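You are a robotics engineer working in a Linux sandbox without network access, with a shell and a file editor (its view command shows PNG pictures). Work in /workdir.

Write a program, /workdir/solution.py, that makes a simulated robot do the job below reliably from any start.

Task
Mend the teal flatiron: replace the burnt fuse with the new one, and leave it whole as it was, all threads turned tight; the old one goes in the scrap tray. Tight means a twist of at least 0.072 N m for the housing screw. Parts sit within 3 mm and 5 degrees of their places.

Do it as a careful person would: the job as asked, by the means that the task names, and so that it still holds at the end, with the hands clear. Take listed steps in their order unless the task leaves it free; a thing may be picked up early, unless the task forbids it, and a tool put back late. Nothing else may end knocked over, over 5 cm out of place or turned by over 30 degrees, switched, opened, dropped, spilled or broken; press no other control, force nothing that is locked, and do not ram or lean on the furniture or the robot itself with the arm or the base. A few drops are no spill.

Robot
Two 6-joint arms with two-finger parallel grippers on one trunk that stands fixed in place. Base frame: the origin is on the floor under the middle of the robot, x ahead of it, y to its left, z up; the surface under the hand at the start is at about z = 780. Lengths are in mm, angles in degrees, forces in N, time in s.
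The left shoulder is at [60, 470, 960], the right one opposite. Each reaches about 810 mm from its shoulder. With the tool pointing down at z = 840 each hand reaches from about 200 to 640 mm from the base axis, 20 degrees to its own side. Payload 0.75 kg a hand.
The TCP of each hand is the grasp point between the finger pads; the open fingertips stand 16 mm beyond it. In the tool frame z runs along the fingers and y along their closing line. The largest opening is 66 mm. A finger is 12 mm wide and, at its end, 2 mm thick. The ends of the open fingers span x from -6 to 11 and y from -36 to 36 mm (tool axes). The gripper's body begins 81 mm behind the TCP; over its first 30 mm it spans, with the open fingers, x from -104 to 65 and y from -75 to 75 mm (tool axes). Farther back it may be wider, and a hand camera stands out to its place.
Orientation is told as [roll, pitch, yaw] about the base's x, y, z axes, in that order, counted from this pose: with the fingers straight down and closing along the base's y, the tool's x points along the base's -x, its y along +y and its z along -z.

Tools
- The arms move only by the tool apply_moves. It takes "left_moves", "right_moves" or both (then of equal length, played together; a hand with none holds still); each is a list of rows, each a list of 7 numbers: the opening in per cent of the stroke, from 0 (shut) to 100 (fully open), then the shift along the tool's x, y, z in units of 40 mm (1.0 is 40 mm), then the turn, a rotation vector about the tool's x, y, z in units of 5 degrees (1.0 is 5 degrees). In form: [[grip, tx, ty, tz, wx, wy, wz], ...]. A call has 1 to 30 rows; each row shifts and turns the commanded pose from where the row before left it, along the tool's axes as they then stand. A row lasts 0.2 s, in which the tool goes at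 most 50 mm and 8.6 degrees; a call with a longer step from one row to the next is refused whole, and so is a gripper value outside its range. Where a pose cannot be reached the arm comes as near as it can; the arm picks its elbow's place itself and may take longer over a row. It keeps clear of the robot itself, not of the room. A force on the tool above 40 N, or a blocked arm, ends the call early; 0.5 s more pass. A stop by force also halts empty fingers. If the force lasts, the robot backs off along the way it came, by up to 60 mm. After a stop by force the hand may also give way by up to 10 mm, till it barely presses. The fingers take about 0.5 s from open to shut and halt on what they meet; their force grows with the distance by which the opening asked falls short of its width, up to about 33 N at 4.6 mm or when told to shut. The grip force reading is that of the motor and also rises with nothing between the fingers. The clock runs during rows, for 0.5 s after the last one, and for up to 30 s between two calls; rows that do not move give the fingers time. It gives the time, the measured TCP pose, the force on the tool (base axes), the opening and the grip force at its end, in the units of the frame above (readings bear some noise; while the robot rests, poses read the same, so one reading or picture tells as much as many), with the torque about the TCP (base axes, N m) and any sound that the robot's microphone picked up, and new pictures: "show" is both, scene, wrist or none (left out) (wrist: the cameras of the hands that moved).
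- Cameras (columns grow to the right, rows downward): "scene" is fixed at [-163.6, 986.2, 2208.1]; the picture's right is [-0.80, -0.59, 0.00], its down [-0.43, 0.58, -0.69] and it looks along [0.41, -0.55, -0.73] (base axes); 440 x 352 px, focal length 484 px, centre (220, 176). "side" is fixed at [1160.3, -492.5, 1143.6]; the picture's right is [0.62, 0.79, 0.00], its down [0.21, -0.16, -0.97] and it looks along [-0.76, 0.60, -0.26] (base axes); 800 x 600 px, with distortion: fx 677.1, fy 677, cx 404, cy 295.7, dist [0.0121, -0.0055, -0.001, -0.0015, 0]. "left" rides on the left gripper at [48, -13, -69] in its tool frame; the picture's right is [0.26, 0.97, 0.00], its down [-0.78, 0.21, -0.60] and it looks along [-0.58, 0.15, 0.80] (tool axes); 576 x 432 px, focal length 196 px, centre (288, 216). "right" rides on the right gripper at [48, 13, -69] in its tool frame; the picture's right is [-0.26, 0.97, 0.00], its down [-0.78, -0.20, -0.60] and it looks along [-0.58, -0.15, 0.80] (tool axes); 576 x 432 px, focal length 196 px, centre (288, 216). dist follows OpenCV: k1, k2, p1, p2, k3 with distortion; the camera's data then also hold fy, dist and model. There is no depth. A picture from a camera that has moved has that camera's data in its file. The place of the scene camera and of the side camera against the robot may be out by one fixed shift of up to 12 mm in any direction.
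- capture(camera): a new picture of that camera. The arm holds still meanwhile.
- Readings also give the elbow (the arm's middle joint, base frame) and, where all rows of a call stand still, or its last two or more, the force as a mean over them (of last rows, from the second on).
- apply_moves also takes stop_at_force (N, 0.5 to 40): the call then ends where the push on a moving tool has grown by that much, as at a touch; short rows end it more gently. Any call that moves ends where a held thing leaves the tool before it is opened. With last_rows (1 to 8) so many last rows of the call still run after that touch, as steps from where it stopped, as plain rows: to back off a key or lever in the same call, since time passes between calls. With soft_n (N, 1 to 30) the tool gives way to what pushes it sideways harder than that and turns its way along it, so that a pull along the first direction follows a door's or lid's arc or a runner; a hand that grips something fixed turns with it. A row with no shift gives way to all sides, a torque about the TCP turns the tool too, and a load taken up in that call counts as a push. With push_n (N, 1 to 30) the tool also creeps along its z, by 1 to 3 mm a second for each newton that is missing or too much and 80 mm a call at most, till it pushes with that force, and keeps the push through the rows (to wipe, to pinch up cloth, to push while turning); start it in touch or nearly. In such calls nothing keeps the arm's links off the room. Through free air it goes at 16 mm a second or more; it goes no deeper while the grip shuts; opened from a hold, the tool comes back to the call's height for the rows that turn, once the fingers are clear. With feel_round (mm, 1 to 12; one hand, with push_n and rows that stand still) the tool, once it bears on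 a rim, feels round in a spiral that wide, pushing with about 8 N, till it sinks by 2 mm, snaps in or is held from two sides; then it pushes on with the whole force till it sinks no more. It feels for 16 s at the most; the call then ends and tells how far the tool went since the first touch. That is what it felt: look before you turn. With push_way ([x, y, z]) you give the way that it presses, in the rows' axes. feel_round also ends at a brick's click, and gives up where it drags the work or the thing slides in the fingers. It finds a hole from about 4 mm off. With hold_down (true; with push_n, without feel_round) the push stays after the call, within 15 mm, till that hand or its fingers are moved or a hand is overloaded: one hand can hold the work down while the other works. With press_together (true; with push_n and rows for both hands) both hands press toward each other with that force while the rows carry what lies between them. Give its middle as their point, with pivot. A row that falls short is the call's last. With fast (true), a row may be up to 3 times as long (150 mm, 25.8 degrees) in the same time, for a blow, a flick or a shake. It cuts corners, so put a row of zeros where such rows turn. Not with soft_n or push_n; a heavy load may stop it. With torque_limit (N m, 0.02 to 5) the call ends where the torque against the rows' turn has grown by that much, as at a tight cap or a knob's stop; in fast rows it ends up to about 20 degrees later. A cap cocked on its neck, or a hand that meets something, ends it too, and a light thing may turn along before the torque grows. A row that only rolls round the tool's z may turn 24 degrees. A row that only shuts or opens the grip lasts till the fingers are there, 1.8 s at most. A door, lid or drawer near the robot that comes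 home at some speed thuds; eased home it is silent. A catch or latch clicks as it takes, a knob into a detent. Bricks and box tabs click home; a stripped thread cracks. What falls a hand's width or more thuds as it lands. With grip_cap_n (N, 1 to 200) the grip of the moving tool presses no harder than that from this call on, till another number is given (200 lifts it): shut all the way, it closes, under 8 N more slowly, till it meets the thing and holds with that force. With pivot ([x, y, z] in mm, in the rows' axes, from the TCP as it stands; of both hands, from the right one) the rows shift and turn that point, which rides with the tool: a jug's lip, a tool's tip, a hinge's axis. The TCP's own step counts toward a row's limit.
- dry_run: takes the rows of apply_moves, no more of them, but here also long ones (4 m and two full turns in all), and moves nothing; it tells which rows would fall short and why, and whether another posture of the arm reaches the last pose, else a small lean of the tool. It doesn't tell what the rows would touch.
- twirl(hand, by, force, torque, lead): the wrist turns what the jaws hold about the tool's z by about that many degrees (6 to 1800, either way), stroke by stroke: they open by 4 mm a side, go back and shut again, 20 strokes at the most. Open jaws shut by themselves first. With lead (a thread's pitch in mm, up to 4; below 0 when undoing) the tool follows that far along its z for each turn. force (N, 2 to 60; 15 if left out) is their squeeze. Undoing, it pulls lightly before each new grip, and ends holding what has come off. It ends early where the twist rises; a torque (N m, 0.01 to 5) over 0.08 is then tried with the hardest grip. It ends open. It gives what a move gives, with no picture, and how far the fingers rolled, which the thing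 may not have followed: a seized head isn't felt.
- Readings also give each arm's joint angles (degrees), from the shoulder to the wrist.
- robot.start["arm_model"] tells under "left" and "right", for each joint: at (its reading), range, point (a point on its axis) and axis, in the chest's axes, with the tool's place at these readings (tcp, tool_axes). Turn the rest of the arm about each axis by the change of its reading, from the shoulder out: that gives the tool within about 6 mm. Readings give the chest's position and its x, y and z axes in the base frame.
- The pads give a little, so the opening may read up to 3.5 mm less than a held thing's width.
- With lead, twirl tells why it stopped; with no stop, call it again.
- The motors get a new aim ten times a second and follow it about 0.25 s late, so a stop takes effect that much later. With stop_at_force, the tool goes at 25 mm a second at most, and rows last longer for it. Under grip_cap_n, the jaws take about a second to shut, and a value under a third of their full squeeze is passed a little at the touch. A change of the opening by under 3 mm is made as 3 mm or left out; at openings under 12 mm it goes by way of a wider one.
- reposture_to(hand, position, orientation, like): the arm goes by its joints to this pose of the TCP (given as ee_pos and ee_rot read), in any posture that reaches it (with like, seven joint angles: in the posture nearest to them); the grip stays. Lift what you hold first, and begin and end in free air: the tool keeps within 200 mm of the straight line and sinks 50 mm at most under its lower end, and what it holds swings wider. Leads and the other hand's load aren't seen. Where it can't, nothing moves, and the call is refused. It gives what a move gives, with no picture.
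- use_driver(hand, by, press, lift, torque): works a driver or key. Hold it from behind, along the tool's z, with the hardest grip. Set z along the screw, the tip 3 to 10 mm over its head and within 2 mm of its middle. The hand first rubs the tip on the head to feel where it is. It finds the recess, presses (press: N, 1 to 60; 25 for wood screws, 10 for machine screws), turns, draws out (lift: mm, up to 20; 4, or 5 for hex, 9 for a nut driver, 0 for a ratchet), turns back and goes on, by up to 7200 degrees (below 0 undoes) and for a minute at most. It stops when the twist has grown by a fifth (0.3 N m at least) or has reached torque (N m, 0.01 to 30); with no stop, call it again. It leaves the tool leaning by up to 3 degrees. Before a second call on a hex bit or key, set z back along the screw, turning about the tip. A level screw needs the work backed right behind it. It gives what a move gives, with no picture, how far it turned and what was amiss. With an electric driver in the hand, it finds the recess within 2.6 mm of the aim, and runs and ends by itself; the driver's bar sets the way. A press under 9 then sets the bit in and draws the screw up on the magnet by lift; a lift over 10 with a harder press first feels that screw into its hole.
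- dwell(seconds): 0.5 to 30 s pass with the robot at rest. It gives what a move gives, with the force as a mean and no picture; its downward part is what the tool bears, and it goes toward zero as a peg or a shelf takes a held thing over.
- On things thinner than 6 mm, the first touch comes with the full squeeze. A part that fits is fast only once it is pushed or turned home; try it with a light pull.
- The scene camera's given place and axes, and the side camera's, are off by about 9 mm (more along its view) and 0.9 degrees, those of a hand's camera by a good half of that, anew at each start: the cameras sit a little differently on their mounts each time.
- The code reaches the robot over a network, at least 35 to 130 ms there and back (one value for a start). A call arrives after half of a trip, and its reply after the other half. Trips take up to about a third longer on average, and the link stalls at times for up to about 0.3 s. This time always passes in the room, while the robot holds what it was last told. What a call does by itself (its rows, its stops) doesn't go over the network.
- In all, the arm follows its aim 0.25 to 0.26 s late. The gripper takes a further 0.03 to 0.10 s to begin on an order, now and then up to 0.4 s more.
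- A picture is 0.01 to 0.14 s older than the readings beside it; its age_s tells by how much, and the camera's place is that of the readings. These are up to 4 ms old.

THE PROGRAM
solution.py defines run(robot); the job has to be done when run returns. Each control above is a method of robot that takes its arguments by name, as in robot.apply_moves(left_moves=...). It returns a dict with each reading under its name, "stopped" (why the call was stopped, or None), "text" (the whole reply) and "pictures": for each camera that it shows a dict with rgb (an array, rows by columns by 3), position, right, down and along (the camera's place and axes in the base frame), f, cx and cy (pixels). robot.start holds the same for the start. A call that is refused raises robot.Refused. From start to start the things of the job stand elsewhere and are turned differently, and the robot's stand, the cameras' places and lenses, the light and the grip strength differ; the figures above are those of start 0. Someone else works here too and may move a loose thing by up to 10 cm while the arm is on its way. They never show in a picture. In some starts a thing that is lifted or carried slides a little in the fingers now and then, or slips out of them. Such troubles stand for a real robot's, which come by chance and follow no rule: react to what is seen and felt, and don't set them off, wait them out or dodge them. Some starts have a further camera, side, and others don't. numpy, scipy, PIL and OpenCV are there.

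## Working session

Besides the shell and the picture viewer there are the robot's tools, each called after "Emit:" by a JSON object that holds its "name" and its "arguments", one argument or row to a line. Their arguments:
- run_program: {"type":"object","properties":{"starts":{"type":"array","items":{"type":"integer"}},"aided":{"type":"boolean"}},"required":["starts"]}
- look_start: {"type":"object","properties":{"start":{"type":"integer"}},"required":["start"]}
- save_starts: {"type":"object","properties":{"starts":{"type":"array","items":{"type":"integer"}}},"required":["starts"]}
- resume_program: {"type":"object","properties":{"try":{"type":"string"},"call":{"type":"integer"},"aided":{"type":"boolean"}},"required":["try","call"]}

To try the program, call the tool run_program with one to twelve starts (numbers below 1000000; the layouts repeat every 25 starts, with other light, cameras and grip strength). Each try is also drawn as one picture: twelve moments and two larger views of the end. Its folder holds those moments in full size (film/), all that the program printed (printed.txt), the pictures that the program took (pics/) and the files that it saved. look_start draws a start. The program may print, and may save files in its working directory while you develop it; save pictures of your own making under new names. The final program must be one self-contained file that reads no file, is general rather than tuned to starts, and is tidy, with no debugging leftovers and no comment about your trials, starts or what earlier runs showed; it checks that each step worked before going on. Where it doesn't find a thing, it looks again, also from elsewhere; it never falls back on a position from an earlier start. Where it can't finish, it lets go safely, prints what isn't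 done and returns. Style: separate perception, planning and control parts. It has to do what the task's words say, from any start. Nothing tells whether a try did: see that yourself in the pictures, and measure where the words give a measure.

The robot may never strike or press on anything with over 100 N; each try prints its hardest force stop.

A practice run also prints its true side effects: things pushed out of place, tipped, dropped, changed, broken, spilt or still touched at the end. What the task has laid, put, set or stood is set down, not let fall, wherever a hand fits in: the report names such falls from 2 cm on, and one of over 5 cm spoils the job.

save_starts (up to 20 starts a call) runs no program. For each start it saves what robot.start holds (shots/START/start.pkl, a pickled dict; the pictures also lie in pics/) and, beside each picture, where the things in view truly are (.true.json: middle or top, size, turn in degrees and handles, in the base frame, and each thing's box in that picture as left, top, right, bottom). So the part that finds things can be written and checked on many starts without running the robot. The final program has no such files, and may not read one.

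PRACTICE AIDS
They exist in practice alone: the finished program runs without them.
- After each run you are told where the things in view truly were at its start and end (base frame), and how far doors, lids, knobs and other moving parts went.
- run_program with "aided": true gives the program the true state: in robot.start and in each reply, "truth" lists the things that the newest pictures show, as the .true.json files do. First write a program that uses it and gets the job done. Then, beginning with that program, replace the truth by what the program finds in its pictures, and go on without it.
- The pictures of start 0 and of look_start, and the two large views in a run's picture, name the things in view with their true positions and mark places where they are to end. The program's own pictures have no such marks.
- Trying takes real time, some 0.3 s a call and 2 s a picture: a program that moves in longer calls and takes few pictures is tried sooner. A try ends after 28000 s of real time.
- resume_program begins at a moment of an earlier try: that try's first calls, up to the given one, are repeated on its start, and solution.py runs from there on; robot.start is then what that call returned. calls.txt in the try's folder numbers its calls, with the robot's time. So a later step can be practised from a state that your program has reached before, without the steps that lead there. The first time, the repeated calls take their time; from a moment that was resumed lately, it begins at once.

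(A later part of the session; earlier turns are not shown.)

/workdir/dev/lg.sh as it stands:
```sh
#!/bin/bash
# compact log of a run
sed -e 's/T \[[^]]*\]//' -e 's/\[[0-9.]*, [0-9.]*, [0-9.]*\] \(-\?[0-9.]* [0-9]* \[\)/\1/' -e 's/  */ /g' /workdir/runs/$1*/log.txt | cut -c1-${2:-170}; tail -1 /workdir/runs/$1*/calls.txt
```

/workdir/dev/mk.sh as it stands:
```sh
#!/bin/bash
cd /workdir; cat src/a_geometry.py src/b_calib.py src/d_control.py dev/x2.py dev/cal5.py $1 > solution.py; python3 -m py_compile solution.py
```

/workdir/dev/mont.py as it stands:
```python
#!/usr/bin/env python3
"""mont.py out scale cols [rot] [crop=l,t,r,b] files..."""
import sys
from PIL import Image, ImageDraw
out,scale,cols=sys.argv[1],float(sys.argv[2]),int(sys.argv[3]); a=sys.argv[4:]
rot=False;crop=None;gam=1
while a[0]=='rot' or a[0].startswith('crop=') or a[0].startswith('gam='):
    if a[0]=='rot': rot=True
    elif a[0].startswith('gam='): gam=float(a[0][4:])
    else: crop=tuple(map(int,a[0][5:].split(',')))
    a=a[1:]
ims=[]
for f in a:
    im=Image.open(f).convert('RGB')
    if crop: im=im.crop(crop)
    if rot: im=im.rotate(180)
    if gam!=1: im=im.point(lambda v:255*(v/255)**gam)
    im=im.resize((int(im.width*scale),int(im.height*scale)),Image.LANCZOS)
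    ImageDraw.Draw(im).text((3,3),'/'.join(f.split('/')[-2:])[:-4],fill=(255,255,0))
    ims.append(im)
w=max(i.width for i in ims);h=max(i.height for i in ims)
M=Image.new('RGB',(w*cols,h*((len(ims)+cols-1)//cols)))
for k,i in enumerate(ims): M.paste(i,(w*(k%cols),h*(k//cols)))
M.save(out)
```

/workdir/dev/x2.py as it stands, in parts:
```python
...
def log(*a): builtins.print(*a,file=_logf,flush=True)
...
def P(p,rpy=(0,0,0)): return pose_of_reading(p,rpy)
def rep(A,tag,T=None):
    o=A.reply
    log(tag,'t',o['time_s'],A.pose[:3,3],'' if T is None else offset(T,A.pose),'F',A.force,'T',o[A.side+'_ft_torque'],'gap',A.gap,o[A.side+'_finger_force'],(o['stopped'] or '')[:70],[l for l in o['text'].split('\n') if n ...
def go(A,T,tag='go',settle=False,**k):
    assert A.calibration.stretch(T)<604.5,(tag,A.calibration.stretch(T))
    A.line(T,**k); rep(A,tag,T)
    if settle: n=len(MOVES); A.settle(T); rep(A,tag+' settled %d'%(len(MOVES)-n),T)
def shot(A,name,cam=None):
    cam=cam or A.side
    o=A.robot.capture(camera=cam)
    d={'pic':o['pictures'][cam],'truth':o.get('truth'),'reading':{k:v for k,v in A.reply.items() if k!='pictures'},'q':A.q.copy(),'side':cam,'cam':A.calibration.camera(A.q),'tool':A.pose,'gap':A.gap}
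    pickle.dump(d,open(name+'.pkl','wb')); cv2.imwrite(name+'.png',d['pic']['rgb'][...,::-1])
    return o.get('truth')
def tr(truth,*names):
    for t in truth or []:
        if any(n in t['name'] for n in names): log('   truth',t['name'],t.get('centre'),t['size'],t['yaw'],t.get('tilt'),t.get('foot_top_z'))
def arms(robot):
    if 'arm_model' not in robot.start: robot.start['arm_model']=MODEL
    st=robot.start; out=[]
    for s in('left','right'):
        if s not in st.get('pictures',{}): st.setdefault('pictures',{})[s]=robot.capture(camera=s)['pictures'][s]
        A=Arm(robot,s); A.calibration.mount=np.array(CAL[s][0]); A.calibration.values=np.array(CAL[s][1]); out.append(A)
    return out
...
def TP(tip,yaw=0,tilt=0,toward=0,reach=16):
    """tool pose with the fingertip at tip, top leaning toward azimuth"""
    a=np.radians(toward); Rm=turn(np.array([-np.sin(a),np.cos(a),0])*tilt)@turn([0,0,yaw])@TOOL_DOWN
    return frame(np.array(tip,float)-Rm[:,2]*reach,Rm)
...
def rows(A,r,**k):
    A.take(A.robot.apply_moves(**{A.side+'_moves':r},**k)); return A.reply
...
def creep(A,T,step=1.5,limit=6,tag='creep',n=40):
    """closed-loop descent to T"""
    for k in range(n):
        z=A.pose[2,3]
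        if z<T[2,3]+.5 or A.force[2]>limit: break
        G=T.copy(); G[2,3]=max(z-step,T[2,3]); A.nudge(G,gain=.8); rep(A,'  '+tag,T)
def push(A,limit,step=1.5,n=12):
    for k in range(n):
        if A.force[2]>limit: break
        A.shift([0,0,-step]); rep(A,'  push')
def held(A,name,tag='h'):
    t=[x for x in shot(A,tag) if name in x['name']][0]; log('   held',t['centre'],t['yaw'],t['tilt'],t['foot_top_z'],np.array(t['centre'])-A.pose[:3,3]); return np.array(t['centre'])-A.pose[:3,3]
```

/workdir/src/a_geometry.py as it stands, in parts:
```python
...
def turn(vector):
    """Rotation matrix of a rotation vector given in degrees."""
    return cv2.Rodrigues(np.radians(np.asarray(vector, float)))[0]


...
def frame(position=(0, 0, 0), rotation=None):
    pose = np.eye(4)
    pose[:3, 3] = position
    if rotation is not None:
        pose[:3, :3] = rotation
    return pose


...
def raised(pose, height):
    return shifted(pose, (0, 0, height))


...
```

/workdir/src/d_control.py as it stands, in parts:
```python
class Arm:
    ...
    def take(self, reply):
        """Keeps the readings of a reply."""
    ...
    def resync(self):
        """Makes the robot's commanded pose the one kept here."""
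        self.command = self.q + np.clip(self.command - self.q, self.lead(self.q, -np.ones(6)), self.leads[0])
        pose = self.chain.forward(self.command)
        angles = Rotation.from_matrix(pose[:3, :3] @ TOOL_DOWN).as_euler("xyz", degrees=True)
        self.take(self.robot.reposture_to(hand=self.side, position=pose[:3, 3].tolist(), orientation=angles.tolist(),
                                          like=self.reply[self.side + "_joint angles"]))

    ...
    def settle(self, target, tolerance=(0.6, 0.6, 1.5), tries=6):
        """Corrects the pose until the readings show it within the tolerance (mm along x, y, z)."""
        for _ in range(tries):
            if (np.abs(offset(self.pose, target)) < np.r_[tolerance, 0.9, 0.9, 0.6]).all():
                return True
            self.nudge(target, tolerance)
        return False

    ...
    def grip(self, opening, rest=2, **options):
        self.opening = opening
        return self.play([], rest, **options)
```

```bash
cd /workdir && dev/lg.sh 029
```

```text
go t 945.8 [353.1 64.6 899. ] [ 0.1 -0.4 -1. -0.1 0.1 0.1] F [-0.7 0.5 -2.5] gap 34.7 32.4 
go t 947.4 [280.5 38.7 899.3] [ 0.5 -1.3 -0.7 0.1 -0.2 0.1] F [ 2.4 -5.4 0.1] gap 34.7 33.0 
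go t 949.6 [280.1 39.5 823.1] [ 0.1 -0.5 -1.9 0.1 0.1 0.1] F [-0.1 -0.2 1.9] gap 34.7 33.0 
 creep t 950.6 [279.8 40.5 819.7] [-0.2 0.5 14.7 0.3 0.2 0.1] F [-0.9 1.3 4.8] gap 34.7 32.8 
 creep t 951.6 [279.8 40.4 819.7] [-0.2 0.4 14.7 0.3 0.2 0.1] F [-1.7 2.3 7.8] gap 34.7 33.4 
go t 955.0 [280.8 40.5 900.1] [0.8 0.5 0.1 0.2 0. 0.2] F [-0.6 0.8 -2.5] gap 49.8 0.0 
go t 957.4 [460.4 -9.7 892.4] [ 0.7 0.9 -3.3 0.3 0.2 0. ] F [-4.8 6.5 -1. ] gap 49.8 0.1 
go t 959.2 [460.1 -9.2 833.7] [ 0.3 1.5 -4.1 0.4 0.2 0.1] F [ 0.3 -0.3 1.2] gap 49.8 0.0 
go settled 4 t 963.3 [459.7 -10.5 836.9] [-0.1 0.2 -0.8 0.1 -0.1 0. ] F [ 1. -1.8 1.4] gap 49.8 0.0 
 truth new fuse [460.0, -11.0, 800.0] -53.0 0 [794.0, 807.0]
go t 965.2 [460.3 -12.1 818. ] [ 0.6 -1.5 2.3 -0.4 -0.5 -0. ] F [ 0. -1.3 5. ] gap 49.8 0.0 
go settled 6 t 971.2 [459.9 -11. 816.2] [ 0.2 -0.3 0.5 0.1 -0.2 0. ] F [-4.5 2.5 9. ] gap 49.6 0.0 
grip t 972.4 [459.1 -9.4 812.5] F [-3.1 1.8 8.5] gap 34.7 33.7 
 held [460.0, -11.0, 800.0] -53.0 0 [794.0, 807.0] [ 0.9 -1.6 -12.5]
go t 975.3 [459.5 -7.6 888.3] [-0.2 3. -7.5 0.5 0.5 -0. ] F [-4.7 4.7 -1.1] gap 34.7 32.9 
 held [460.0, -9.0, 876.0] -54.0 0 [869.0, 882.0] [ 0.5 -1.4 -12.3]
go t 977.4 [354.5 70.2 897.5] [ 1. 1.1 1.8 -0.1 0.1 0.1] F [ 4.2 -4.8 -0.7] gap 34.7 32.4 
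 held -91.0 1 [877.0, 890.0] [ -1.5 -2.2 -13.5]
go t 978.8 [353.8 70.5 866.7] [ 0.3 1.4 1. 0.1 -0.1 0.3] F [ 1.1 -0.8 1.6] gap 34.7 33.2 
 held -90.0 1 [846.0, 860.0] [ -0.8 -2.5 -13.7]
go t 980.5 [352.8 68.5 845.2] [-0.7 -0.6 -0.5 -0.1 -0. -0.2] F [ 0.6 -0.9 1.4] gap 34.7 33.5 
 held -91.0 1 [825.0, 838.0] [ -0.8 -2.5 -14.2]
above t 983.6 [355.1 71.4 833.1] [ 0.5 0. 7.7 0.4 0.2 -0.1] F [ 2.5 -2.4 -1.8] gap 34.7 32.5 
 creep t 984.6 [354.8 71. 833.1] [ 0.2 -0.4 10.6 0.2 0.3 0.2] F [-0.7 0.3 0.3] gap 34.7 33.3 
 creep t 985.6 [354.6 71.1 832. ] [-0. -0.2 9.6 0.3 0.3 0.2] F [0.6 0.5 0.8] gap 34.7 33.4 
 creep t 986.6 [355.1 71. 831.1] [ 0.4 -0.3 8.6 0.3 0.3 0.2] F [-0.5 -1.1 1.6] gap 34.7 33.2 
 creep t 987.6 [354.2 71.6 828.6] [-0.4 0.2 6.2 0.6 0.4 -0.1] F [0.1 1.4 0.7] gap 34.7 32.8 
 creep t 988.6 [354.4 71.4 826.9] [-0.2 -0. 4.5 0.5 0.5 -0.2] F [-0.6 2.2 1.2] gap 34.7 33.1 
 creep t 989.6 [355. 70.8 826.9] [ 0.3 -0.6 4.4 0.4 0.3 -0.2] F [-1.8 2.9 7.7] gap 34.7 32.9 
 held -91.0 0 [807.0, 820.0] [ -1. -1.8 -13.9]
 push t 990.7 [355.1 70.6 826.9] F [-3.2 4.4 6.7] gap 34.7 32.9 
 push t 991.7 [355.8 70.4 826.3] F [-2.3 4.5 7.5] gap 34.7 32.9 
 push t 992.7 [356.3 70. 826.2] F [-4.1 5.2 9.2] gap 34.7 32.9 
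 push t 993.7 [356.2 69.9 826.2] F [-3.5 4.2 12.2] gap 34.7 32.8 
 push t 994.6 [356.4 69.5 825.9] F [-4.5 4.7 13.1] gap 34.7 33.0 
 push t 995.6 [356.8 69. 825.8] F [-3. 4.5 14.9] gap 34.7 32.8 
 push t 996.6 [356.9 68.8 825.8] F [-4.6 5.9 15. ] gap 34.7 33.2 
 push t 997.6 [356.5 68.6 825.2] F [-5.8 6.6 15.8] gap 35.0 33.6 
 push t 998.6 [356.6 68.5 825.2] F [-5.1 6.5 20.5] gap 35.0 33.2 
 push t 999.6 [356.7 68.4 825.1] F [-5.5 8.8 22.1] gap 35.0 32.6 
 truth new fuse [356.0, 66.0, 812.0] -91.0 1 [805.0, 818.0]
 truth grey soleplate [356.0, 123.0, 822.0] 90.0 0 [792.0, 851.0]
696 999.7 s capture
```

```bash
cd /workdir && cat > dev/e21.py <<'EOF'
def run(robot):
    L,R=arms(robot); L.opening=0; R.opening=66; L.resync(); rep(L,'sync')
    T=L.pose
    L.grip(46); rep(L,'open'); L.settle(raised(T,1.5)); L.take(robot.dwell(seconds=1.5)); rep(L,'dwell'); held(L,'new')
    L.grip(0); rep(L,'shut'); held(L,'new')
    go(L,raised(T,8),step=1.5); held(L,'new')
    go(L,raised(T,60),step=8); held(L,'new')
    # set down, turn the hand round, take it the other way
    H=lambda c,z,yaw:TP([c[0],c[1],z],yaw,11,90)
    go(L,H([285,120],880,-90));go(L,H([285,120],880,0))
    d=held(L,'new'); T=L.pose; T[2,3]=800.5-d[2]; go(L,raised(T,8),step=12); creep(L,raised(T,-3),limit=4); L.grip(50); go(L,raised(T,70))
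    t=[x for x in shot(L,'h') if 'new' in x['name']][0]; log(t['centre'],t['yaw'])
EOF
dev/mk.sh dev/e21.py
```

```text
(no output)
```

Emit:
{"name": "resume_program", "arguments": {
  "try": "029_start5",
  "call": 696,
  "aided": true
}}

```text
start 5: the program ran to its end; ended at 1028 s after 25 calls; force stops 0; side effects: none; picture: runs/030_start5/film.png
truly, at the start (base frame, mm): black skirt middle [355.0, 133.0, 818.0], turned 90.0 degrees; teal housing middle [354.0, 132.0, 874.0], turned 90.0 degrees; new fuse middle [461.0, -13.0, 800.0], turned -53.0 degrees; housing screw middle [355.0, 214.0, 850.0], turned 90.0 degrees; red steam needle middle [355.0, 187.0, 841.0], turned 90.0 degrees; white heel rest middle [355.0, 16.0, 856.0], turned 90.0 degrees; scrap top [415.0, -190.0, 797.0], turned -90.0 degrees; cross screwdriver middle [300.0, -150.0, 808.0], turned -90.0 degrees; scrap tray middle [415.0, -190.0, 804.0], turned -90.0 degrees; grey soleplate middle [355.0, 118.0, 822.0], turned 90.0 degrees; iron job board middle [415.0, 120.0, 791.0], turned -90.0 degrees
truly, at the end (base frame, mm): black skirt middle [498.0, 143.0, 812.0], turned 90.0 degrees; pale blue tank middle [356.0, 487.0, 806.0], turned -178.0 degrees; teal housing middle [415.0, 337.0, 846.0], turned 2.0 degrees; new fuse middle [285.0, 119.0, 799.0], turned 0.0 degrees; housing screw middle [307.0, 331.0, 821.0], turned -105.0 degrees; housing screw middle [496.0, 339.0, 823.0], turned 110.0 degrees; red steam needle middle [470.0, 338.0, 824.0], turned -9.0 degrees; white heel rest middle [555.0, 401.0, 818.0], turned -180.0 degrees; burnt fuse middle [279.0, 44.0, 802.0], turned 90.0 degrees; scrap top [415.0, -189.0, 797.0], turned -90.0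 degrees; grey soleplate middle [356.0, 124.0, 822.0], turned 90.0 degrees; cross screwdriver middle [300.0, -149.0, 808.0], turned -90.0 degrees; iron job board middle [415.0, 121.0, 791.0], turned -90.0 degrees; scrap tray middle [415.0, -189.0, 804.0], turned -90.0 degrees
```

```bash
cd /workdir && dev/lg.sh 030
```

```text
sync t 1000.7 [356.6 68.6 825.3] F [-1.5 1.3 7.3] gap 34.7 32.6 
open t 1002.5 [356.8 68.6 825.4] F [ 1.5 -1.5 1.5] gap 45.9 0.0 ['heard: snap']
dwell t 1004.6 [356.7 68.6 825.3] F [ 0.7 -0.9 0.1] gap 45.9 0.0 
 held -91.0 0 [805.0, 818.0] [ -0.7 -2.6 -14.3]
shut t 1005.9 [356.3 68.8 825.6] F [ 0.1 -0.1 0.8] gap 34.7 33.0 
 held -91.0 0 [805.0, 818.0] [ -0.3 -2.8 -14.6]
go t 1008.0 [357.3 68.4 834.1] [ 0.7 -0.1 0.9 0. -0.1 -0.3] F [-0.3 0.1 -3.1] gap 34.7 33.0 ['heard: pop']
 held -91.0 1 [813.0, 826.0] [ -0.3 -2.4 -14.1]
go t 1010.3 [356.7 69. 885.7] [ 0.1 0.4 0.4 0. 0.1 -0.1] F [-0.3 0.3 -2. ] gap 34.7 33.3 
 held -91.0 1 [865.0, 878.0] [ -0.7 -2. -14.7]
go t 1012.0 [286.7 123.1 897.4] [ 1.7 0. 1.7 -0.2 -0.2 -0.2] F [ 1.7 -3.6 -1.2] gap 34.7 33.0 
go t 1015.4 [285. 123.1 894.6] [ 0. 0.1 -1.1 0. 0. -0.4] F [ 0.1 -0.5 1.5] gap 34.7 33.2 
 held -3.0 15 [868.0, 890.0] [ -1. -2.1 -15.6]
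go t 1017.5 [284.7 123. 824.1] [-0.3 -0.1 0.1 -0. -0.2 -0.4] F [ 0.9 -1.1 1.8] gap 34.7 33.3 
 creep t 1018.5 [284.9 123.6 823.3] [-0.1 0.5 10.3 0. -0.3 0.1] F [ 0.9 -0.7 1.4] gap 34.7 32.9 
 creep t 1019.5 [284.8 124.2 820.3] [-0.2 1.1 7.2 0.3 -0.2 0.1] F [-0.5 0.8 1.4] gap 34.7 33.3 
 creep t 1020.5 [285.4 122.4 820.1] [ 0.4 -0.7 7.1 -0.2 -0.5 -0.4] F [ 0.7 -0.3 2.2] gap 34.7 33.0 
 creep t 1021.5 [284.1 122.6 817.8] [-0.9 -0.6 4.8 -0.2 0.1 -0.1] F [-1.7 0.9 1.6] gap 34.7 33.3 
 creep t 1022.5 [284.4 122.9 817.6] [-0.6 -0.2 4.6 -0.1 0.1 0.3] F [-0.4 0.1 2.5] gap 34.7 33.1 
 creep t 1023.5 [286.1 122.1 818. ] [ 1.1 -1. 4.9 -0.4 -0.5 -0.3] F [-1.1 -1.8 3.6] gap 34.7 33.3 
 creep t 1024.5 [286. 122.8 817.5] [ 1. -0.3 4.5 -0.1 -0.5 -0.4] F [-1.2 1. 4.4] gap 34.7 32.2 
go t 1027.9 [285.5 125.2 887.1] [ 0.5 2.1 1. 0.1 -0. -0.1] F [-0.1 -0.8 -2.3] gap 49.8 0.1 
[285.0, 119.0, 799.0] 0.0
721 1028.0 s capture
```

```bash
cd /workdir
cat >> dev/x2.py <<'EOF'
def where(A,name):
    t=[x for x in shot(A,'h') if name in x['name']][0]; log('   at',t['name'],t['centre'],t['yaw'],t['tilt'],t['foot_top_z']); return np.array(t['centre']),t['yaw']
EOF
cat > dev/e22.py <<'EOF'
def run(robot):
    L,R=arms(robot); L.opening=50; R.opening=66; L.resync(); rep(L,'sync')
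    Y=[0,0,-90]
    c=[285+2.6,119]
    go(L,P(c+[840],[0,0,0])); go(L,P(c+[816],[0,0,0]),step=4,settle=True); L.grip(0); rep(L,'grip')
    go(L,P(c+[890],[0,0,0])); go(L,P([356,64,880],Y)); ds=[held(L,'new')]
    go(L,P([356,64,850],Y)); ds+=[held(L,'new')]
    go(L,P([356,64,840],Y)); ds+=[held(L,'new')]
    s,_=where(L,'sole'); T=P(np.array([s[0]-.2,s[1]-57,811.7])-np.mean(ds,0),Y)
    L.settle(raised(T,7)); creep(L,raised(T,-3),limit=4); held(L,'new'); L.grip(46); rep(L,'open'); L.take(robot.dwell(seconds=1.)); rep(L,'dwell'); held(L,'new')
    go(L,raised(T,80))
    go(L,P([498,133,900],Y)); k,yaw=where(L,'skirt'); L.grip(42)
    c=[k[0],k[1]-10]; go(L,P(c+[860],Y),settle=True); go(L,P(c+[836],Y),step=4,settle=True); L.grip(0); rep(L,'grip')
    go(L,P(c+[915],Y),step=10); ds=[held(L,'skirt')]
    go(L,P([356,130,915],Y)); ds+=[held(L,'skirt','k0')]; s,yaw=where(L,'sole')
    go(L,P([356,130,895],Y),step=5); ds+=[held(L,'skirt','k1')]
    T=P(np.array([s[0],s[1]+15,818])-np.mean(ds,0),[0,0,yaw-180])
    L.settle(raised(T,45)); rep(L,'above',T); held(L,'skirt','k2'); creep(L,raised(T,-3),step=3,limit=6); held(L,'skirt','k3'); where(L,'sole')
EOF
dev/mk.sh dev/e22.py
```

```text
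(no output)
```

Emit:
{"name": "resume_program", "arguments": {
  "try": "030_start5",
  "call": 721,
  "aided": true
}}

```text
start 5: the program ran to its end; ended at 1099 s after 72 calls; force stops 0; side effects: ti skirt is still touched; picture: runs/031_start5/film.png
truly, at the start (base frame, mm): black skirt middle [355.0, 133.0, 818.0], turned 90.0 degrees; teal housing middle [354.0, 132.0, 874.0], turned 90.0 degrees; new fuse middle [461.0, -13.0, 800.0], turned -53.0 degrees; housing screw middle [355.0, 214.0, 850.0], turned 90.0 degrees; red steam needle middle [355.0, 187.0, 841.0], turned 90.0 degrees; white heel rest middle [355.0, 16.0, 856.0], turned 90.0 degrees; scrap top [415.0, -190.0, 797.0], turned -90.0 degrees; cross screwdriver middle [300.0, -150.0, 808.0], turned -90.0 degrees; scrap tray middle [415.0, -190.0, 804.0], turned -90.0 degrees; grey soleplate middle [355.0, 118.0, 822.0], turned 90.0 degrees; iron job board middle [415.0, 120.0, 791.0], turned -90.0 degrees
truly, at the end (base frame, mm): black skirt middle [356.0, 139.0, 819.0], turned 90.0 degrees; pale blue tank middle [356.0, 487.0, 806.0], turned -178.0 degrees; teal housing middle [415.0, 337.0, 846.0], turned 2.0 degrees; new fuse middle [356.0, 68.0, 813.0], turned -90.0 degrees; housing screw middle [496.0, 339.0, 823.0], turned 110.0 degrees; red steam needle middle [470.0, 338.0, 824.0], turned -9.0 degrees; white heel rest middle [555.0, 401.0, 818.0], turned -180.0 degrees; burnt fuse middle [278.0, 44.0, 802.0], turned 91.0 degrees; scrap top [415.0, -189.0, 797.0], turned -90.0 degrees; grey soleplate middle [355.0, 124.0, 822.0], turned 90.0 degrees; iron job board middle [415.0, 121.0, 791.0], turned -90.0 degrees; cross screwdriver middle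 [300.0, -149.0, 808.0], turned -90.0 degrees; scrap tray middle [415.0, -189.0, 804.0], turned -90.0 degrees; iron leaflet middle [695.0, 400.0, 913.0], turned -90.0 degrees
```

```bash
cd /workdir && dev/lg.sh 031
```

```text
sync t 1029.4 [284.6 126.2 886.5] F [ 1. -1.6 1.5] gap 49.8 0.0 
go t 1030.6 [287.5 118.3 841.8] [-0.1 -0.7 1.8 -0.1 0.1 0.1] F [-2.5 3.6 0. ] gap 49.8 0.1 
go t 1032.8 [287. 118.7 815.6] [-0.6 -0.3 -0.4 -0.1 -0. 0.2] F [ 0.2 -1.2 2. ] gap 49.8 0.0 
go settled 1 t 1033.8 [287.3 119. 815.3] [-0.3 0. -0.7 -0.1 0. 0.2] F [ 0.6 -0.3 2.4] gap 49.8 0.0 
grip t 1035.0 [287.7 119.6 815. ] F [ 0.1 -0.4 1.3] gap 34.7 33.2 
go t 1036.4 [287.4 120.4 889.2] [-0.2 1.4 -0.8 0.1 0.2 0.1] F [-0.1 0.2 -1.9] gap 34.7 33.4 
go t 1039.8 [354.9 63.9 879.2] [-1.1 -0.1 -0.8 0.1 0.1 -0. ] F [-2.2 4.7 -1.1] gap 34.7 32.9 
 held -90.0 1 [857.0, 871.0] [ -0.9 3.1 -15.2]
go t 1041.1 [355.9 62.8 847.9] [-0.1 -1.2 -2.1 0.2 0.1 -0.1] F [ 0.8 -0.8 0.9] gap 34.7 32.6 
 held -90.0 1 [826.0, 840.0] [ -0.9 3.2 -14.9]
go t 1042.2 [355.9 63.1 838.4] [-0.1 -0.9 -1.6 0.3 0.1 -0.1] F [ 0.2 -1.1 2.6] gap 34.7 32.6 
 held -90.0 1 [817.0, 830.0] [ -0.9 2.9 -15.4]
 at grey soleplate 90.0 0 [792.0, 851.0]
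 creep t 1049.3 [357. 63.6 828.9] [ 0.4 -0.4 5.1 0.1 -0. -0.1] F [-0.8 2.3 0.9] gap 34.7 32.6 
 creep t 1050.3 [356.7 64.1 827.7] [ 0.1 0.2 3.8 0.3 0. -0. ] F [ 1. -2.6 8.7] gap 34.7 33.1 
 held -90.0 1 [806.0, 819.0] [ -0.7 2.9 -14.7]
open t 1052.1 [356.8 63.9 827.7] F [ 1.1 -1.2 1.3] gap 45.9 0.0 
dwell t 1053.6 [356.6 63.9 827.4] F [ 1.1 -1.3 0.5] gap 45.9 0.0 
 held -90.0 0 [806.0, 819.0] [ -0.6 3.1 -14.4]
go t 1055.3 [356. 64.6 906.6] [-0.7 0.6 -0.3 -0. -0. 0.1] F [ 0.3 0.2 -1.3] gap 45.9 0.1 
go t 1057.5 [498.7 133.4 897.2] [ 0.7 0.4 -2.8 0.1 0.4 0.1] F [-5.6 3.4 -1.6] gap 45.9 0.1 
 at black skirt 90.0 0 [794.0, 830.0]
go t 1059.8 [497.4 133.5 856.8] [-0.6 0.5 -3.2 -0.1 0.2 0.1] F [ 0.5 -1. 1.8] gap 41.7 0.0 
go settled 6 t 1065.8 [499. 132.5 861.1] [ 1. -0.5 1.1 -0.4 -0.6 0.3] F [ 5.6 -4.5 -0.8] gap 41.7 0.0 
go t 1068.0 [495.3 133.8 829.1] [-2.7 0.8 -6.9 0.5 0.5 -0.1] F [-5.5 4.4 0.1] gap 41.7 0.1 
go settled 4 t 1072.0 [498.4 133.5 836.9] [ 0.4 0.5 0.9 -0.2 -0.2 0.2] F [ 2.8 -2. -0.1] gap 41.7 0.1 
grip t 1073.2 [497.6 132. 837.6] F [ 0.8 -0.5 -0.4] gap 27.2 32.8 
go t 1075.6 [497.1 133.7 913.5] [-0.9 0.7 -1.5 0.1 0.2 -0.2] F [-0.7 0. -2.8] gap 27.2 33.0 
 held 90.0 3 [861.0, 910.0] [ -1.1 10.3 -27.5]
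go t 1077.7 [356.2 129.1 911.8] [ 0.2 -0.9 -3.2 0.2 -0.1 0.1] F [ 3. -4.6 -1.5] gap 27.2 32.6 
 held 90.0 3 [857.0, 908.0] [ -1.2 10.9 -28.8]
 at grey soleplate 90.0 0 [792.0, 851.0]
go t 1079.5 [356.6 129.8 893.5] [ 0.6 -0.2 -1.5 0. 0. -0. ] F [ 0.1 -0.8 -0.9] gap 27.2 33.0 
 held 90.0 3 [839.0, 889.0] [ -1.6 10.2 -29.5]
above t 1084.6 [355.8 129. 891.3] [-0.5 0.4 44.7 0. -0.1 0.1] F [ 1.4 -1.3 -1.9] gap 27.2 33.2 
 held 90.0 3 [837.0, 887.0] [ -0.8 11. -29.3]
 creep t 1085.7 [356.4 129.4 887.6] [ 0.1 0.8 44. 0.1 0. -0. ] F [0.4 0.1 1.6] gap 27.2 33.0 
 creep t 1086.7 [356.6 128.3 884.2] [ 0.3 -0.2 40.6 0.1 0. 0.1] F [ 1.5 -0.5 -0.4] gap 27.2 32.6 
 creep t 1087.7 [355.9 128.4 880.5] [-0.4 -0.1 37. 0.4 0.3 0.2] F [-1.4 1. -0.1] gap 27.2 33.6 
 creep t 1088.7 [355.6 128.4 878. ] [-0.7 -0.1 34.4 0.6 0.5 0.3] F [-0.3 0. 0.7] gap 27.2 32.6 
 creep t 1089.7 [356.4 127.7 874.1] [ 0.1 -0.8 30.6 0.4 0.5 -0.2] F [ 0.8 -0.8 1.5] gap 27.2 33.2 
 creep t 1090.7 [356. 128.5 870.3] [-0.3 -0. 26.7 0.8 0.9 0.2] F [-2.9 0.8 -0.1] gap 27.2 33.2 
 creep t 1091.7 [355.6 129. 865.7] [-0.7 0.5 22.1 0.1 0.3 0.1] F [ 2. -4.4 -1.9] gap 27.2 32.8 
 creep t 1092.7 [355.9 128.9 862.8] [-0.4 0.3 19.2 0.2 0.3 0.1] F [-1.3 -0.2 0.3] gap 27.2 33.0 
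 creep t 1093.7 [355.7 129. 858. ] [-0.6 0.5 14.4 0.5 0.5 0.1] F [-1. 1.9 -0.7] gap 27.2 32.9 
 creep t 1094.7 [356.6 128.4 855.5] [ 0.3 -0.1 11.9 0.4 0.4 0.1] F [-1.1 1.4 3.7] gap 27.2 32.4 
 creep t 1095.7 [356.4 128.5 853.4] [ 0.1 -0.1 9.8 0.5 0.5 0.1] F [-0.3 0. 2.5] gap 27.2 33.2 
 creep t 1096.7 [356.7 128.5 850.8] [ 0.4 -0.1 7.3 0.5 0.5 0.1] F [-1.1 1.3 3.7] gap 27.2 33.3 
 creep t 1097.7 [356.9 128.8 848.6] [0.6 0.3 5. 0.6 0.5 0.1] F [-2.1 1.5 3.3] gap 27.2 32.7 
 creep t 1098.7 [356.9 128.8 848.1] [0.6 0.3 4.5 0.7 0.5 0.1] F [-3.3 5.6 7.1] gap 27.2 33.3 
 held 90.0 0 [801.0, 836.0] [ -0.9 10.2 -29.1]
 at grey soleplate 90.0 0 [792.0, 851.0]
793 1098.9 s capture
```

```bash
cd /workdir
cat > dev/e23.py <<'EOF'
def press(A,n,T=None):
    o=rows(A,[[A.opening/.66,0,0,0,0,0,0]]*8,push_n=n); rep(A,'push_n %d'%n); A.command=A.q.copy()
def run(robot):
    L,R=arms(robot); L.opening=0; R.opening=66; L.resync(); rep(L,'sync')
    Y=[0,0,-90]
    T=L.pose
    go(L,raised(T,70),step=3); held(L,'skirt'); go(L,P([498,133,915],Y)); go(L,P([498,133,850],Y),step=10); creep(L,P([498,133,830],Y),step=3,limit=5); L.grip(42); go(L,P([498,133,900],Y))
    L.grip(46); f,_=where(L,'new'); go(L,P([356,64,900],Y)); f,_=where(L,'new'); T=P(f+[.7,-3,14.5],Y); go(L,raised(T,15),step=10); L.settle(T); L.grip(0); rep(L,'grip')
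    for n in (8,12,16):
        press(L,n); held(L,'new'); L.resync(); L.grip(46); rep(L,'open'); 
        if 'snap' in L.reply['text']: break
        L.grip(0); rep(L,'grip')
    go(L,raised(T,80))
    go(L,P([498,125,900],Y)); k,yaw=where(L,'skirt'); L.grip(42)
    c=[k[0],k[1]-19-2.6]; go(L,P(c+[860],Y),settle=True); go(L,P(c+[836],Y),step=4); L.settle(P(c+[834],Y)); L.grip(0); rep(L,'grip')
    go(L,P(c+[915],Y),step=10); ds=[held(L,'skirt')]
    go(L,P([356,118,915],Y)); ds+=[held(L,'skirt','k0')]; s,yaw=where(L,'sole')
    go(L,P([356,118,895],Y),step=5); ds+=[held(L,'skirt','k1')]
    T=P(np.array([s[0],s[1]+15,818])-np.mean(ds,0),[0,0,yaw-180])
    L.settle(raised(T,42)); rep(L,'above',T); held(L,'skirt','k2'); go(L,raised(T,6),step=3); creep(L,raised(T,-3),step=2,limit=5); held(L,'skirt','k3'); where(L,'sole')
    for n in (0,8,14,20):
        if n: press(L,n); held(L,'skirt'); L.resync()
        L.grip(42); rep(L,'open')
        if 'snap' in L.reply['text']: break
        L.grip(0); rep(L,'grip')
    go(L,raised(T,80)); where(L,'skirt')
EOF
dev/mk.sh dev/e23.py
```

```text
(no output)
```

Emit:
{"name": "resume_program", "arguments": {
  "try": "031_start5",
  "call": 793,
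  "aided": true
}}

```text
start 5: the program ran to its end; ended at 1205 s after 87 calls; force stops 0; side effects: ti skirt is still touched; picture: runs/032_start5/film.png
truly, at the start (base frame, mm): black skirt middle [355.0, 133.0, 818.0], turned 90.0 degrees; teal housing middle [354.0, 132.0, 874.0], turned 90.0 degrees; new fuse middle [461.0, -13.0, 800.0], turned -53.0 degrees; housing screw middle [355.0, 214.0, 850.0], turned 90.0 degrees; red steam needle middle [355.0, 187.0, 841.0], turned 90.0 degrees; white heel rest middle [355.0, 16.0, 856.0], turned 90.0 degrees; scrap top [415.0, -190.0, 797.0], turned -90.0 degrees; cross screwdriver middle [300.0, -150.0, 808.0], turned -90.0 degrees; scrap tray middle [415.0, -190.0, 804.0], turned -90.0 degrees; grey soleplate middle [355.0, 118.0, 822.0], turned 90.0 degrees; iron job board middle [415.0, 120.0, 791.0], turned -90.0 degrees
truly, at the end (base frame, mm): black skirt middle [354.0, 136.0, 896.0], turned 91.0 degrees; pale blue tank middle [357.0, 487.0, 806.0], turned -178.0 degrees; teal housing middle [415.0, 337.0, 846.0], turned 2.0 degrees; new fuse middle [331.0, 145.0, 905.0], turned -144.0 degrees; housing screw middle [496.0, 339.0, 823.0], turned 110.0 degrees; red steam needle middle [470.0, 338.0, 824.0], turned -10.0 degrees; white heel rest middle [555.0, 401.0, 818.0], turned -180.0 degrees; burnt fuse middle [277.0, 44.0, 801.0], turned 93.0 degrees; scrap top [415.0, -189.0, 797.0], turned -90.0 degrees; grey soleplate middle [354.0, 122.0, 822.0], turned 91.0 degrees; iron job board middle [415.0, 121.0, 791.0], turned -90.0 degrees; cross screwdriver middle [300.0, -149.0, 808.0], turned -90.0 degrees; scrap tray middle [415.0, -189.0, 804.0], turned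 -90.0 degrees; iron leaflet middle [695.0, 400.0, 913.0], turned -90.0 degrees
```

```bash
cd /workdir && dev/lg.sh 032 | grep -v creep
```

```text
sync t 1099.9 [356.7 128.4 845.4] F [-0.7 1. 3.5] gap 27.2 33.1 
go t 1105.5 [357. 129. 912.5] [ 0.3 0.6 -2.9 0.1 0.2 0. ] F [ 0. 0.6 -3.7] gap 27.2 32.6 
 held 90.0 0 [868.0, 904.0] [ -2. 11. -26.5]
go t 1107.7 [498.8 134.5 912. ] [ 0.8 1.5 -3. 0.3 0.5 -0.3] F [-6.2 4. -1.8] gap 27.2 33.0 
go t 1109.9 [497.8 133.3 844.3] [-0.2 0.3 -5.7 0.1 0.4 0.2] F [ 0.9 -0.4 1. ] gap 27.2 33.0 
go t 1115.7 [498.4 133.2 898.7] [ 0.4 0.2 -1.3 0.3 0.1 0. ] F [-1. 0. -1.7] gap 42.3 0.1 
 at new fuse -89.0 0 [806.0, 819.0]
go t 1119.0 [357.9 62.4 898.7] [ 1.9 -1.6 -1.3 -0. -0.1 0. ] F [ 2.9 -3.5 -0.1] gap 46.2 0.0 
 at new fuse -89.0 0 [806.0, 819.0]
go t 1121.1 [356.9 63.9 840.6] [ 0.2 -1.1 -1.9 -0. 0. 0.1] F [ 1.5 -0.8 1.4] gap 46.2 0.0 
grip t 1125.3 [356.4 65.2 826.5] F [ 0.6 -1.1 -0.3] gap 35.0 32.5 
push_n 8 t 1127.5 [357. 62.6 826.5] F [-1.9 2.1 6.8] gap 35.0 32.7 
 held -89.0 1 [806.0, 820.0] [ -1. 2.4 -13.5]
open t 1130.4 [356.6 62.9 826.2] F [ 1.3 -1.8 0.6] gap 45.9 0.0 
grip t 1132.2 [356.6 63. 826.1] F [ 1.2 -1.3 0.8] gap 35.0 33.0 
push_n 12 t 1134.3 [357. 62.3 825.3] F [-5.1 7. 11.3] gap 35.0 32.6 
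 held -89.0 1 [806.0, 819.0] [ -1. 2.7 -13.3]
open t 1137.1 [356.8 62.4 825.6] F [ 1.4 -1.6 1.1] gap 45.9 0.1 
grip t 1138.3 [356.5 62.4 825.4] F [ 1.5 -2. 0.6] gap 34.7 32.6 
push_n 16 t 1140.5 [356.6 60.6 824.1] F [-5.6 6.9 13.8] gap 34.7 32.9 ['heard: snap']
 held -89.0 1 [805.0, 818.0] [ -0.6 3.4 -12.1]
open t 1143.5 [356.3 60.8 824.2] F [ 1.4 -1.4 0.4] gap 45.9 0.0 
grip t 1144.7 [356.4 60.9 824.2] F [ 1.9 -1.8 1. ] gap 34.7 33.1 
go t 1146.3 [356.5 65.1 905.3] [-0.2 0.1 -2.2 0.3 0.3 0.1] F [ 0.2 -0.5 -2.3] gap 34.7 33.4 ['heard: pop']
go t 1148.5 [497.4 126.2 897.3] [-0.6 1.2 -2.7 0.3 0.2 -0. ] F [-6.6 4.4 -1.6] gap 34.7 33.0 
 at black skirt 90.0 0 [794.0, 830.0]
go t 1151.7 [496.5 120. 855.9] [-1.5 -1.4 -4.1 0. 0.3 -0. ] F [ 1. -0.9 1.4] gap 41.7 0.1 
go settled 6 t 1157.7 [498. 121.2 858.4] [-0. -0.2 -1.6 -0.2 -0. 0.1] F [ 3.8 -3.9 -0.5] gap 41.7 0.1 
go t 1159.7 [497.4 122.5 832.8] [-0.6 1.1 -3.2 0. 0.3 0.1] F [-0.4 0.4 1.8] gap 41.7 0.1 
grip t 1162.9 [497.8 121.3 833.8] F [ 2.4 -1.9 -0.5] gap 27.2 32.7 
go t 1165.5 [497.7 122.1 911.3] [-0.3 0.7 -3.7 0.2 0.2 -0.1] F [ 0.1 0.4 -3.5] gap 27.2 32.6 
 held 90.0 0 [872.0, 908.0] [ -1.7 21.9 -21.3]
go t 1167.6 [356.1 119.2 911.7] [ 0.1 1.2 -3.3 0.2 0.1 0.2] F [ 2.8 -4.1 -1.7] gap 27.2 33.2 
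 held 90.0 0 [870.0, 907.0] [ -2.1 21.8 -22.7]
 at grey soleplate 91.0 0 [792.0, 851.0]
go t 1169.5 [354.2 118.5 891.5] [-1.8 0.5 -3.5 0.3 0.2 -0.1] F [ 0.4 -0.4 -0.8] gap 27.2 33.2 
 held 90.0 0 [850.0, 886.0] [ -1.2 21.5 -23.5]
above t 1175.6 [355.6 114. 881.6] [-0.1 -0.2 41.1 -0.3 -0.1 -0.2] F [-0.5 -0.1 -3.2] gap 27.2 33.1 
 held 91.0 0 [840.0, 877.0] [ -1.6 22. -22.6]
go t 1178.9 [355.6 114.9 844. ] [-0.1 0.6 -2.5 -0.1 -0. 0.1] F [ 1.1 -1.6 1.2] gap 27.2 33.2 
 held 91.0 1 [800.0, 836.0] [ -1.2 21.8 -23.5]
 at grey soleplate 91.0 0 [792.0, 851.0]
open t 1183.2 [356.3 114. 841.5] F [ 0.8 -1.4 0.8] gap 42.3 0.0 
grip t 1184.3 [355.9 114.1 841.6] F [-1. 0.9 0.3] gap 27.2 33.1 
push_n 8 t 1186.5 [356.3 113.9 841.3] F [-4.8 5.5 7.6] gap 27.2 33.0 
 held 91.0 0 [800.0, 836.0] [ -1.3 22.1 -23.3]
open t 1189.5 [355.8 114. 841.5] F [-0.9 0.8 0.2] gap 42.3 0.0 
grip t 1190.7 [355.9 114. 841.5] F [ 0.5 -1. 1. ] gap 27.2 32.9 
push_n 14 t 1192.9 [356.4 113.4 840.9] F [-6.2 6.9 14.3] gap 27.2 32.6 
 held 91.0 0 [800.0, 836.0] [ -1.4 21.6 -22.9]
open t 1195.8 [356.4 113.2 840.9] F [ 1.2 -1.7 0.9] gap 42.3 0.0 
grip t 1197.0 [355.8 113.3 841.1] F [-0.8 0.8 -0.5] gap 27.2 32.9 
push_n 20 t 1199.2 [356.6 112.5 840.7] F [-7.4 8.4 17.3] gap 27.2 32.7 
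 held 91.0 0 [800.0, 836.0] [ -1.6 22.5 -22.7]
open t 1202.4 [356.4 112.5 840.9] F [ 1.1 -1.3 2.1] gap 42.3 0.1 
grip t 1203.6 [356.1 112.8 840.9] F [-0.3 0.5 0.3] gap 27.2 33.7 
go t 1205.2 [355.7 113.8 918.2] [ 0. -0.5 -2.3 0.4 0.4 -0. ] F [-0.1 0. -3.5] gap 27.2 33.0 
 at black skirt 91.0 0 [878.0, 914.0]
880 1205.3 s capture
```

```bash
cd /workdir
grep -n "114[0-4]\." runs/032_start5/calls.txt
cat >> dev/x2.py <<'EOF'
def press(A,n,T=None):
    o=rows(A,[[A.opening/.66,0,0,0,0,0,0]]*8,push_n=n); rep(A,'push_n %d'%n); A.command=A.q.copy()
EOF
cat > dev/e24.py <<'EOF'
def run(robot):
    L,R=arms(robot); L.opening=46; R.opening=66; L.resync(); rep(L,'sync')
    Y=[0,0,-90]
    T=L.pose
    go(L,raised(T,80))
    go(L,P([498,125,900],Y)); k,yaw=where(L,'skirt'); L.grip(42)
    c=[k[0],k[1]-19-2.6]; go(L,P(c+[860],Y),settle=True); go(L,P(c+[836],Y),step=4); L.settle(P(c+[834],Y)); L.grip(0); rep(L,'grip')
    go(L,P(c+[915],Y),step=10); ds=[held(L,'skirt')]
    go(L,P([356,118,915],Y)); ds+=[held(L,'skirt','k0')]; s,yaw=where(L,'sole')
    go(L,P([356,118,895],Y),step=5); ds+=[held(L,'skirt','k1')]
    T=P(np.array([s[0],s[1]+15,818])-np.mean(ds,0),[0,0,yaw-180])
    L.settle(raised(T,42)); rep(L,'above',T); go(L,raised(T,6),step=3); creep(L,raised(T,-3),step=2,limit=5); held(L,'skirt','k3')
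    L.grip(42); go(L,raised(T,170))
    go(L,P([356,455,1010],[0,0,0])); k,yaw=where(L,'tank'); L.grip(46)
    W=frame([k[0],k[1],0],turn([0,0,yaw])); G=lambda z:W@P([-4-2.6,32.3,z],[0,0,180])
    go(L,G(850),settle=True); shot(L,'t0'); go(L,G(827),step=4); L.settle(G(826)); L.grip(0); rep(L,'grip')
    go(L,G(1010)); go(L,P([324,120,1010],Y)); go(L,P([324,120,900],Y)); ds=[held(L,'tank','t1')]; go(L,P([324,120,885],Y),step=5); ds+=[held(L,'tank','t2')]
    s,yaw=where(L,'skirt'); _,ty=where(L,'tank')
    T=P(np.array([s[0]+.5,s[1]-15,834.5])-np.mean(ds,0),[0,0,-90+yaw-ty])
    L.settle(raised(T,30)); held(L,'tank','t3'); go(L,raised(T,6),step=3); creep(L,raised(T,-3),step=2,limit=5); held(L,'tank','t4')
    L.grip(46); rep(L,'open'); go(L,raised(T,160)); where(L,'tank'); where(L,'skirt')
    go(L,P([400,335,1010],[0,0,-178])); k,yaw=where(L,'teal'); L.grip(60)
    W=frame([k[0],k[1],0],turn([0,0,yaw])); G=lambda z:W@P([-18,0,z],[0,0,180])
    go(L,G(915),settle=True); go(L,G(887),step=5); L.settle(G(886)); L.grip(0); rep(L,'grip')
    go(L,G(930),step=5); tr(shot(L,'h0'),'housing','needle'); go(L,G(1010)); go(L,P([356,120,1000],Y)); tr(shot(L,'h1'),'housing','needle','tank','sole'); shot(L,'h1s','side')
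EOF
dev/mk.sh dev/e24.py
```

```text
823:823 1140.5 s apply_moves
824:824 1140.6 s capture
825:825 1141.4 s reposture_to
826:826 1143.5 s apply_moves
827:827 1144.7 s apply_moves
```

Emit:
{"name": "resume_program", "arguments": {
  "try": "032_start5",
  "call": 826,
  "aided": true
}}

```text
start 5: the program ran to its end; ended at 1247 s after 88 calls; force stops 0; side effects: ti housing is still touched; picture: runs/033_start5/film.png
truly, at the start (base frame, mm): black skirt middle [355.0, 133.0, 818.0], turned 90.0 degrees; teal housing middle [354.0, 132.0, 874.0], turned 90.0 degrees; new fuse middle [461.0, -13.0, 800.0], turned -53.0 degrees; housing screw middle [355.0, 214.0, 850.0], turned 90.0 degrees; red steam needle middle [355.0, 187.0, 841.0], turned 90.0 degrees; white heel rest middle [355.0, 16.0, 856.0], turned 90.0 degrees; scrap top [415.0, -190.0, 797.0], turned -90.0 degrees; cross screwdriver middle [300.0, -150.0, 808.0], turned -90.0 degrees; scrap tray middle [415.0, -190.0, 804.0], turned -90.0 degrees; grey soleplate middle [355.0, 118.0, 822.0], turned 90.0 degrees; iron job board middle [415.0, 120.0, 791.0], turned -90.0 degrees
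truly, at the end (base frame, mm): black skirt middle [355.0, 135.0, 818.0], turned 91.0 degrees; pale blue tank middle [355.0, 121.0, 835.0], turned 92.0 degrees; teal housing middle [354.0, 140.0, 957.0], turned 90.0 degrees; housing screw middle [354.0, 32.0, 932.0], turned -18.0 degrees; housing screw middle [353.0, 221.0, 933.0], turned -162.0 degrees; red steam needle middle [355.0, 194.0, 924.0], turned 74.0 degrees; white heel rest middle [555.0, 401.0, 818.0], turned -180.0 degrees; burnt fuse middle [278.0, 44.0, 802.0], turned 91.0 degrees; scrap top [415.0, -189.0, 797.0], turned -90.0 degrees; cross screwdriver middle [300.0, -149.0, 808.0], turned -90.0 degrees; grey soleplate middle [355.0, 120.0, 822.0], turned 91.0 degrees; scrap tray middle [415.0, -189.0, 804.0], turned -90.0 degrees; iron job board middle [415.0, 121.0, 791.0], turned -90.0 degrees
```

```bash
cd /workdir && dev/lg.sh 033 | grep -v creep | tail -42; python3 dev/mont.py v/m.png 0.8 3 runs/033_start5/{k0,k1,t1,t3,h0,h1}.png
```

```text
go t 1172.7 [355.7 113.3 845.6] [-0.8 0.2 -2.3 0.5 0.4 -0.1] F [-1. 1.9 0.8] gap 27.2 32.8 
 held 91.0 0 [801.0, 836.0] [ -1.2 22.1 -24.9]
go t 1179.3 [ 357.6 114.5 1012.8] [1.1 1.3 0.9 0.2 0.1 0.1] F [-0.8 -1.1 -2. ] gap 42.3 0.0 
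go t 1182.9 [ 357.1 454.3 1011.8] [ 1.1 -0.7 1.8 -0. -0.3 -0. ] F [ 3. -0.2 0.9] gap 42.3 0.1 
 at pale blue tank -178.0 0 [792.0, 820.0]
go t 1186.2 [366.4 455. 851.8] [ 1.7 0.1 1.8 -0.1 -0.1 0.4] F [ 0.4 -0.3 2.2] gap 46.2 0.0 
go settled 4 t 1190.2 [365. 454.8 850.4] [ 0.3 -0.2 0.4 -0. -0.1 -0.2] F [ 4.1 -0.7 -1.3] gap 46.2 0.1 
go t 1192.3 [365.8 455.6 828.2] [ 1. 0.6 1.2 0.1 -0.2 0.1] F [0.5 1. 2.1] gap 46.2 0.0 
grip t 1199.0 [363.8 453.7 826.5] F [1. 0.3 2.1] gap 32.8 33.0 
go t 1201.4 [ 365.1 454.1 1009.4] [ 0.4 -0.9 -0.6 0.1 0.1 0.3] F [ 1.4 -0.9 -2.8] gap 32.8 32.9 
go t 1205.0 [ 323.3 118.9 1009.7] [-0.7 -1.1 -0.3 0.4 0.4 0.1] F [-3.6 4.2 -3.3] gap 32.8 33.5 
go t 1206.8 [323.7 119.2 899.4] [-0.3 -0.8 -0.6 0.2 0.3 -0.2] F [-0.6 -0.3 1.2] gap 32.8 32.9 
 held 90.0 1 [865.0, 893.0] [ 30.3 6.8 -20.4]
go t 1208.3 [323.5 119.4 883.3] [-0.5 -0.6 -1.7 0.2 0.3 -0.2] F [-0.5 -0.2 1.1] gap 32.8 33.0 
 held 90.0 1 [849.0, 877.0] [ 30.5 6.6 -20.3]
 at black skirt 91.0 0 [800.0, 836.0]
 at pale blue tank 90.0 1 [849.0, 877.0]
 held 91.0 1 [851.0, 879.0] [ 30.6 7.9 -19.9]
go t 1213.4 [324.5 112.3 859.6] [-0.5 -0.9 -1.3 0.1 -0.1 0.1] F [ 0. -0.2 1.3] gap 32.8 33.2 
 held 92.0 1 [821.0, 848.0] [ 31. 7.6 -19.8]
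open t 1217.5 [324. 113.5 855. ] F [-0.3 0.1 -0.1] gap 45.6 0.1 
go t 1219.7 [ 326.2 113.3 1015.4] [ 1.1 0. 0.6 0.1 0.3 -0. ] F [ 0.2 -0.2 -2. ] gap 45.6 0.0 
 at pale blue tank 92.0 0 [821.0, 848.0]
 at black skirt 91.0 0 [800.0, 836.0]
go t 1223.3 [ 401.9 333.5 1010.8] [ 1.9 -1.5 0.8 0. -0.3 -0.2] F [ 3.1 -1.3 1. ] gap 45.6 0.1 
 at teal housing 2.0 0 [792.0, 899.0]
go t 1226.7 [396.4 333.9 914.9] [-0.6 -2.4 -0.1 -0.1 0.1 -0.2] F [1.4 1.2 1.6] gap 59.6 0.1 
go settled 6 t 1232.7 [397.2 336.1 915. ] [ 0.2 -0.2 0. -0.1 -0.2 0.1] F [ 1. 0.1 -1.1] gap 59.6 0.0 
go t 1234.7 [398.4 337.2 887.1] [ 1.3 0.9 0.1 -0.2 -0.3 0.1] F [ 0. -2.3 1.5] gap 59.6 0.2 
grip t 1238.9 [396.9 336.6 885.8] F [ 2. -0.9 -0.1] gap 29.4 33.1 
go t 1241.5 [396.7 336. 928.1] [-0.3 -0.3 -1.9 0.2 0.4 0.1] F [-0.1 0.3 -5.9] gap 29.4 32.6 
 truth teal housing [414.0, 338.0, 888.0] 3.0 0 [835.0, 942.0]
 truth housing screw [495.0, 342.0, 865.0] 110.0 0 [857.0, 872.0]
 truth red steam needle [468.0, 339.0, 855.0] -14.0 0 [822.0, 888.0]
go t 1243.2 [ 396.9 336.1 1008.8] [-0.1 -0.2 -1.2 0.3 0.5 0.2] F [-0.2 -0.3 -5.1] gap 29.4 33.0 
go t 1246.6 [356.2 120.1 996.6] [ 0.2 0.1 -3.4 0.6 0.6 -0.3] F [-3.2 3.4 -3.7] gap 29.4 33.2 
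 truth pale blue tank [355.0, 121.0, 835.0] 92.0 0 [821.0, 848.0]
 truth teal housing [354.0, 140.0, 957.0] 90.0 1 [903.0, 1010.0]
 truth housing screw [353.0, 221.0, 933.0] -162.0 1 [926.0, 941.0]
 truth red steam needle [355.0, 194.0, 924.0] 74.0 1 [890.0, 957.0]
 truth grey soleplate [355.0, 120.0, 822.0] 91.0 0 [792.0, 851.0]
914 1246.8 s capture
```

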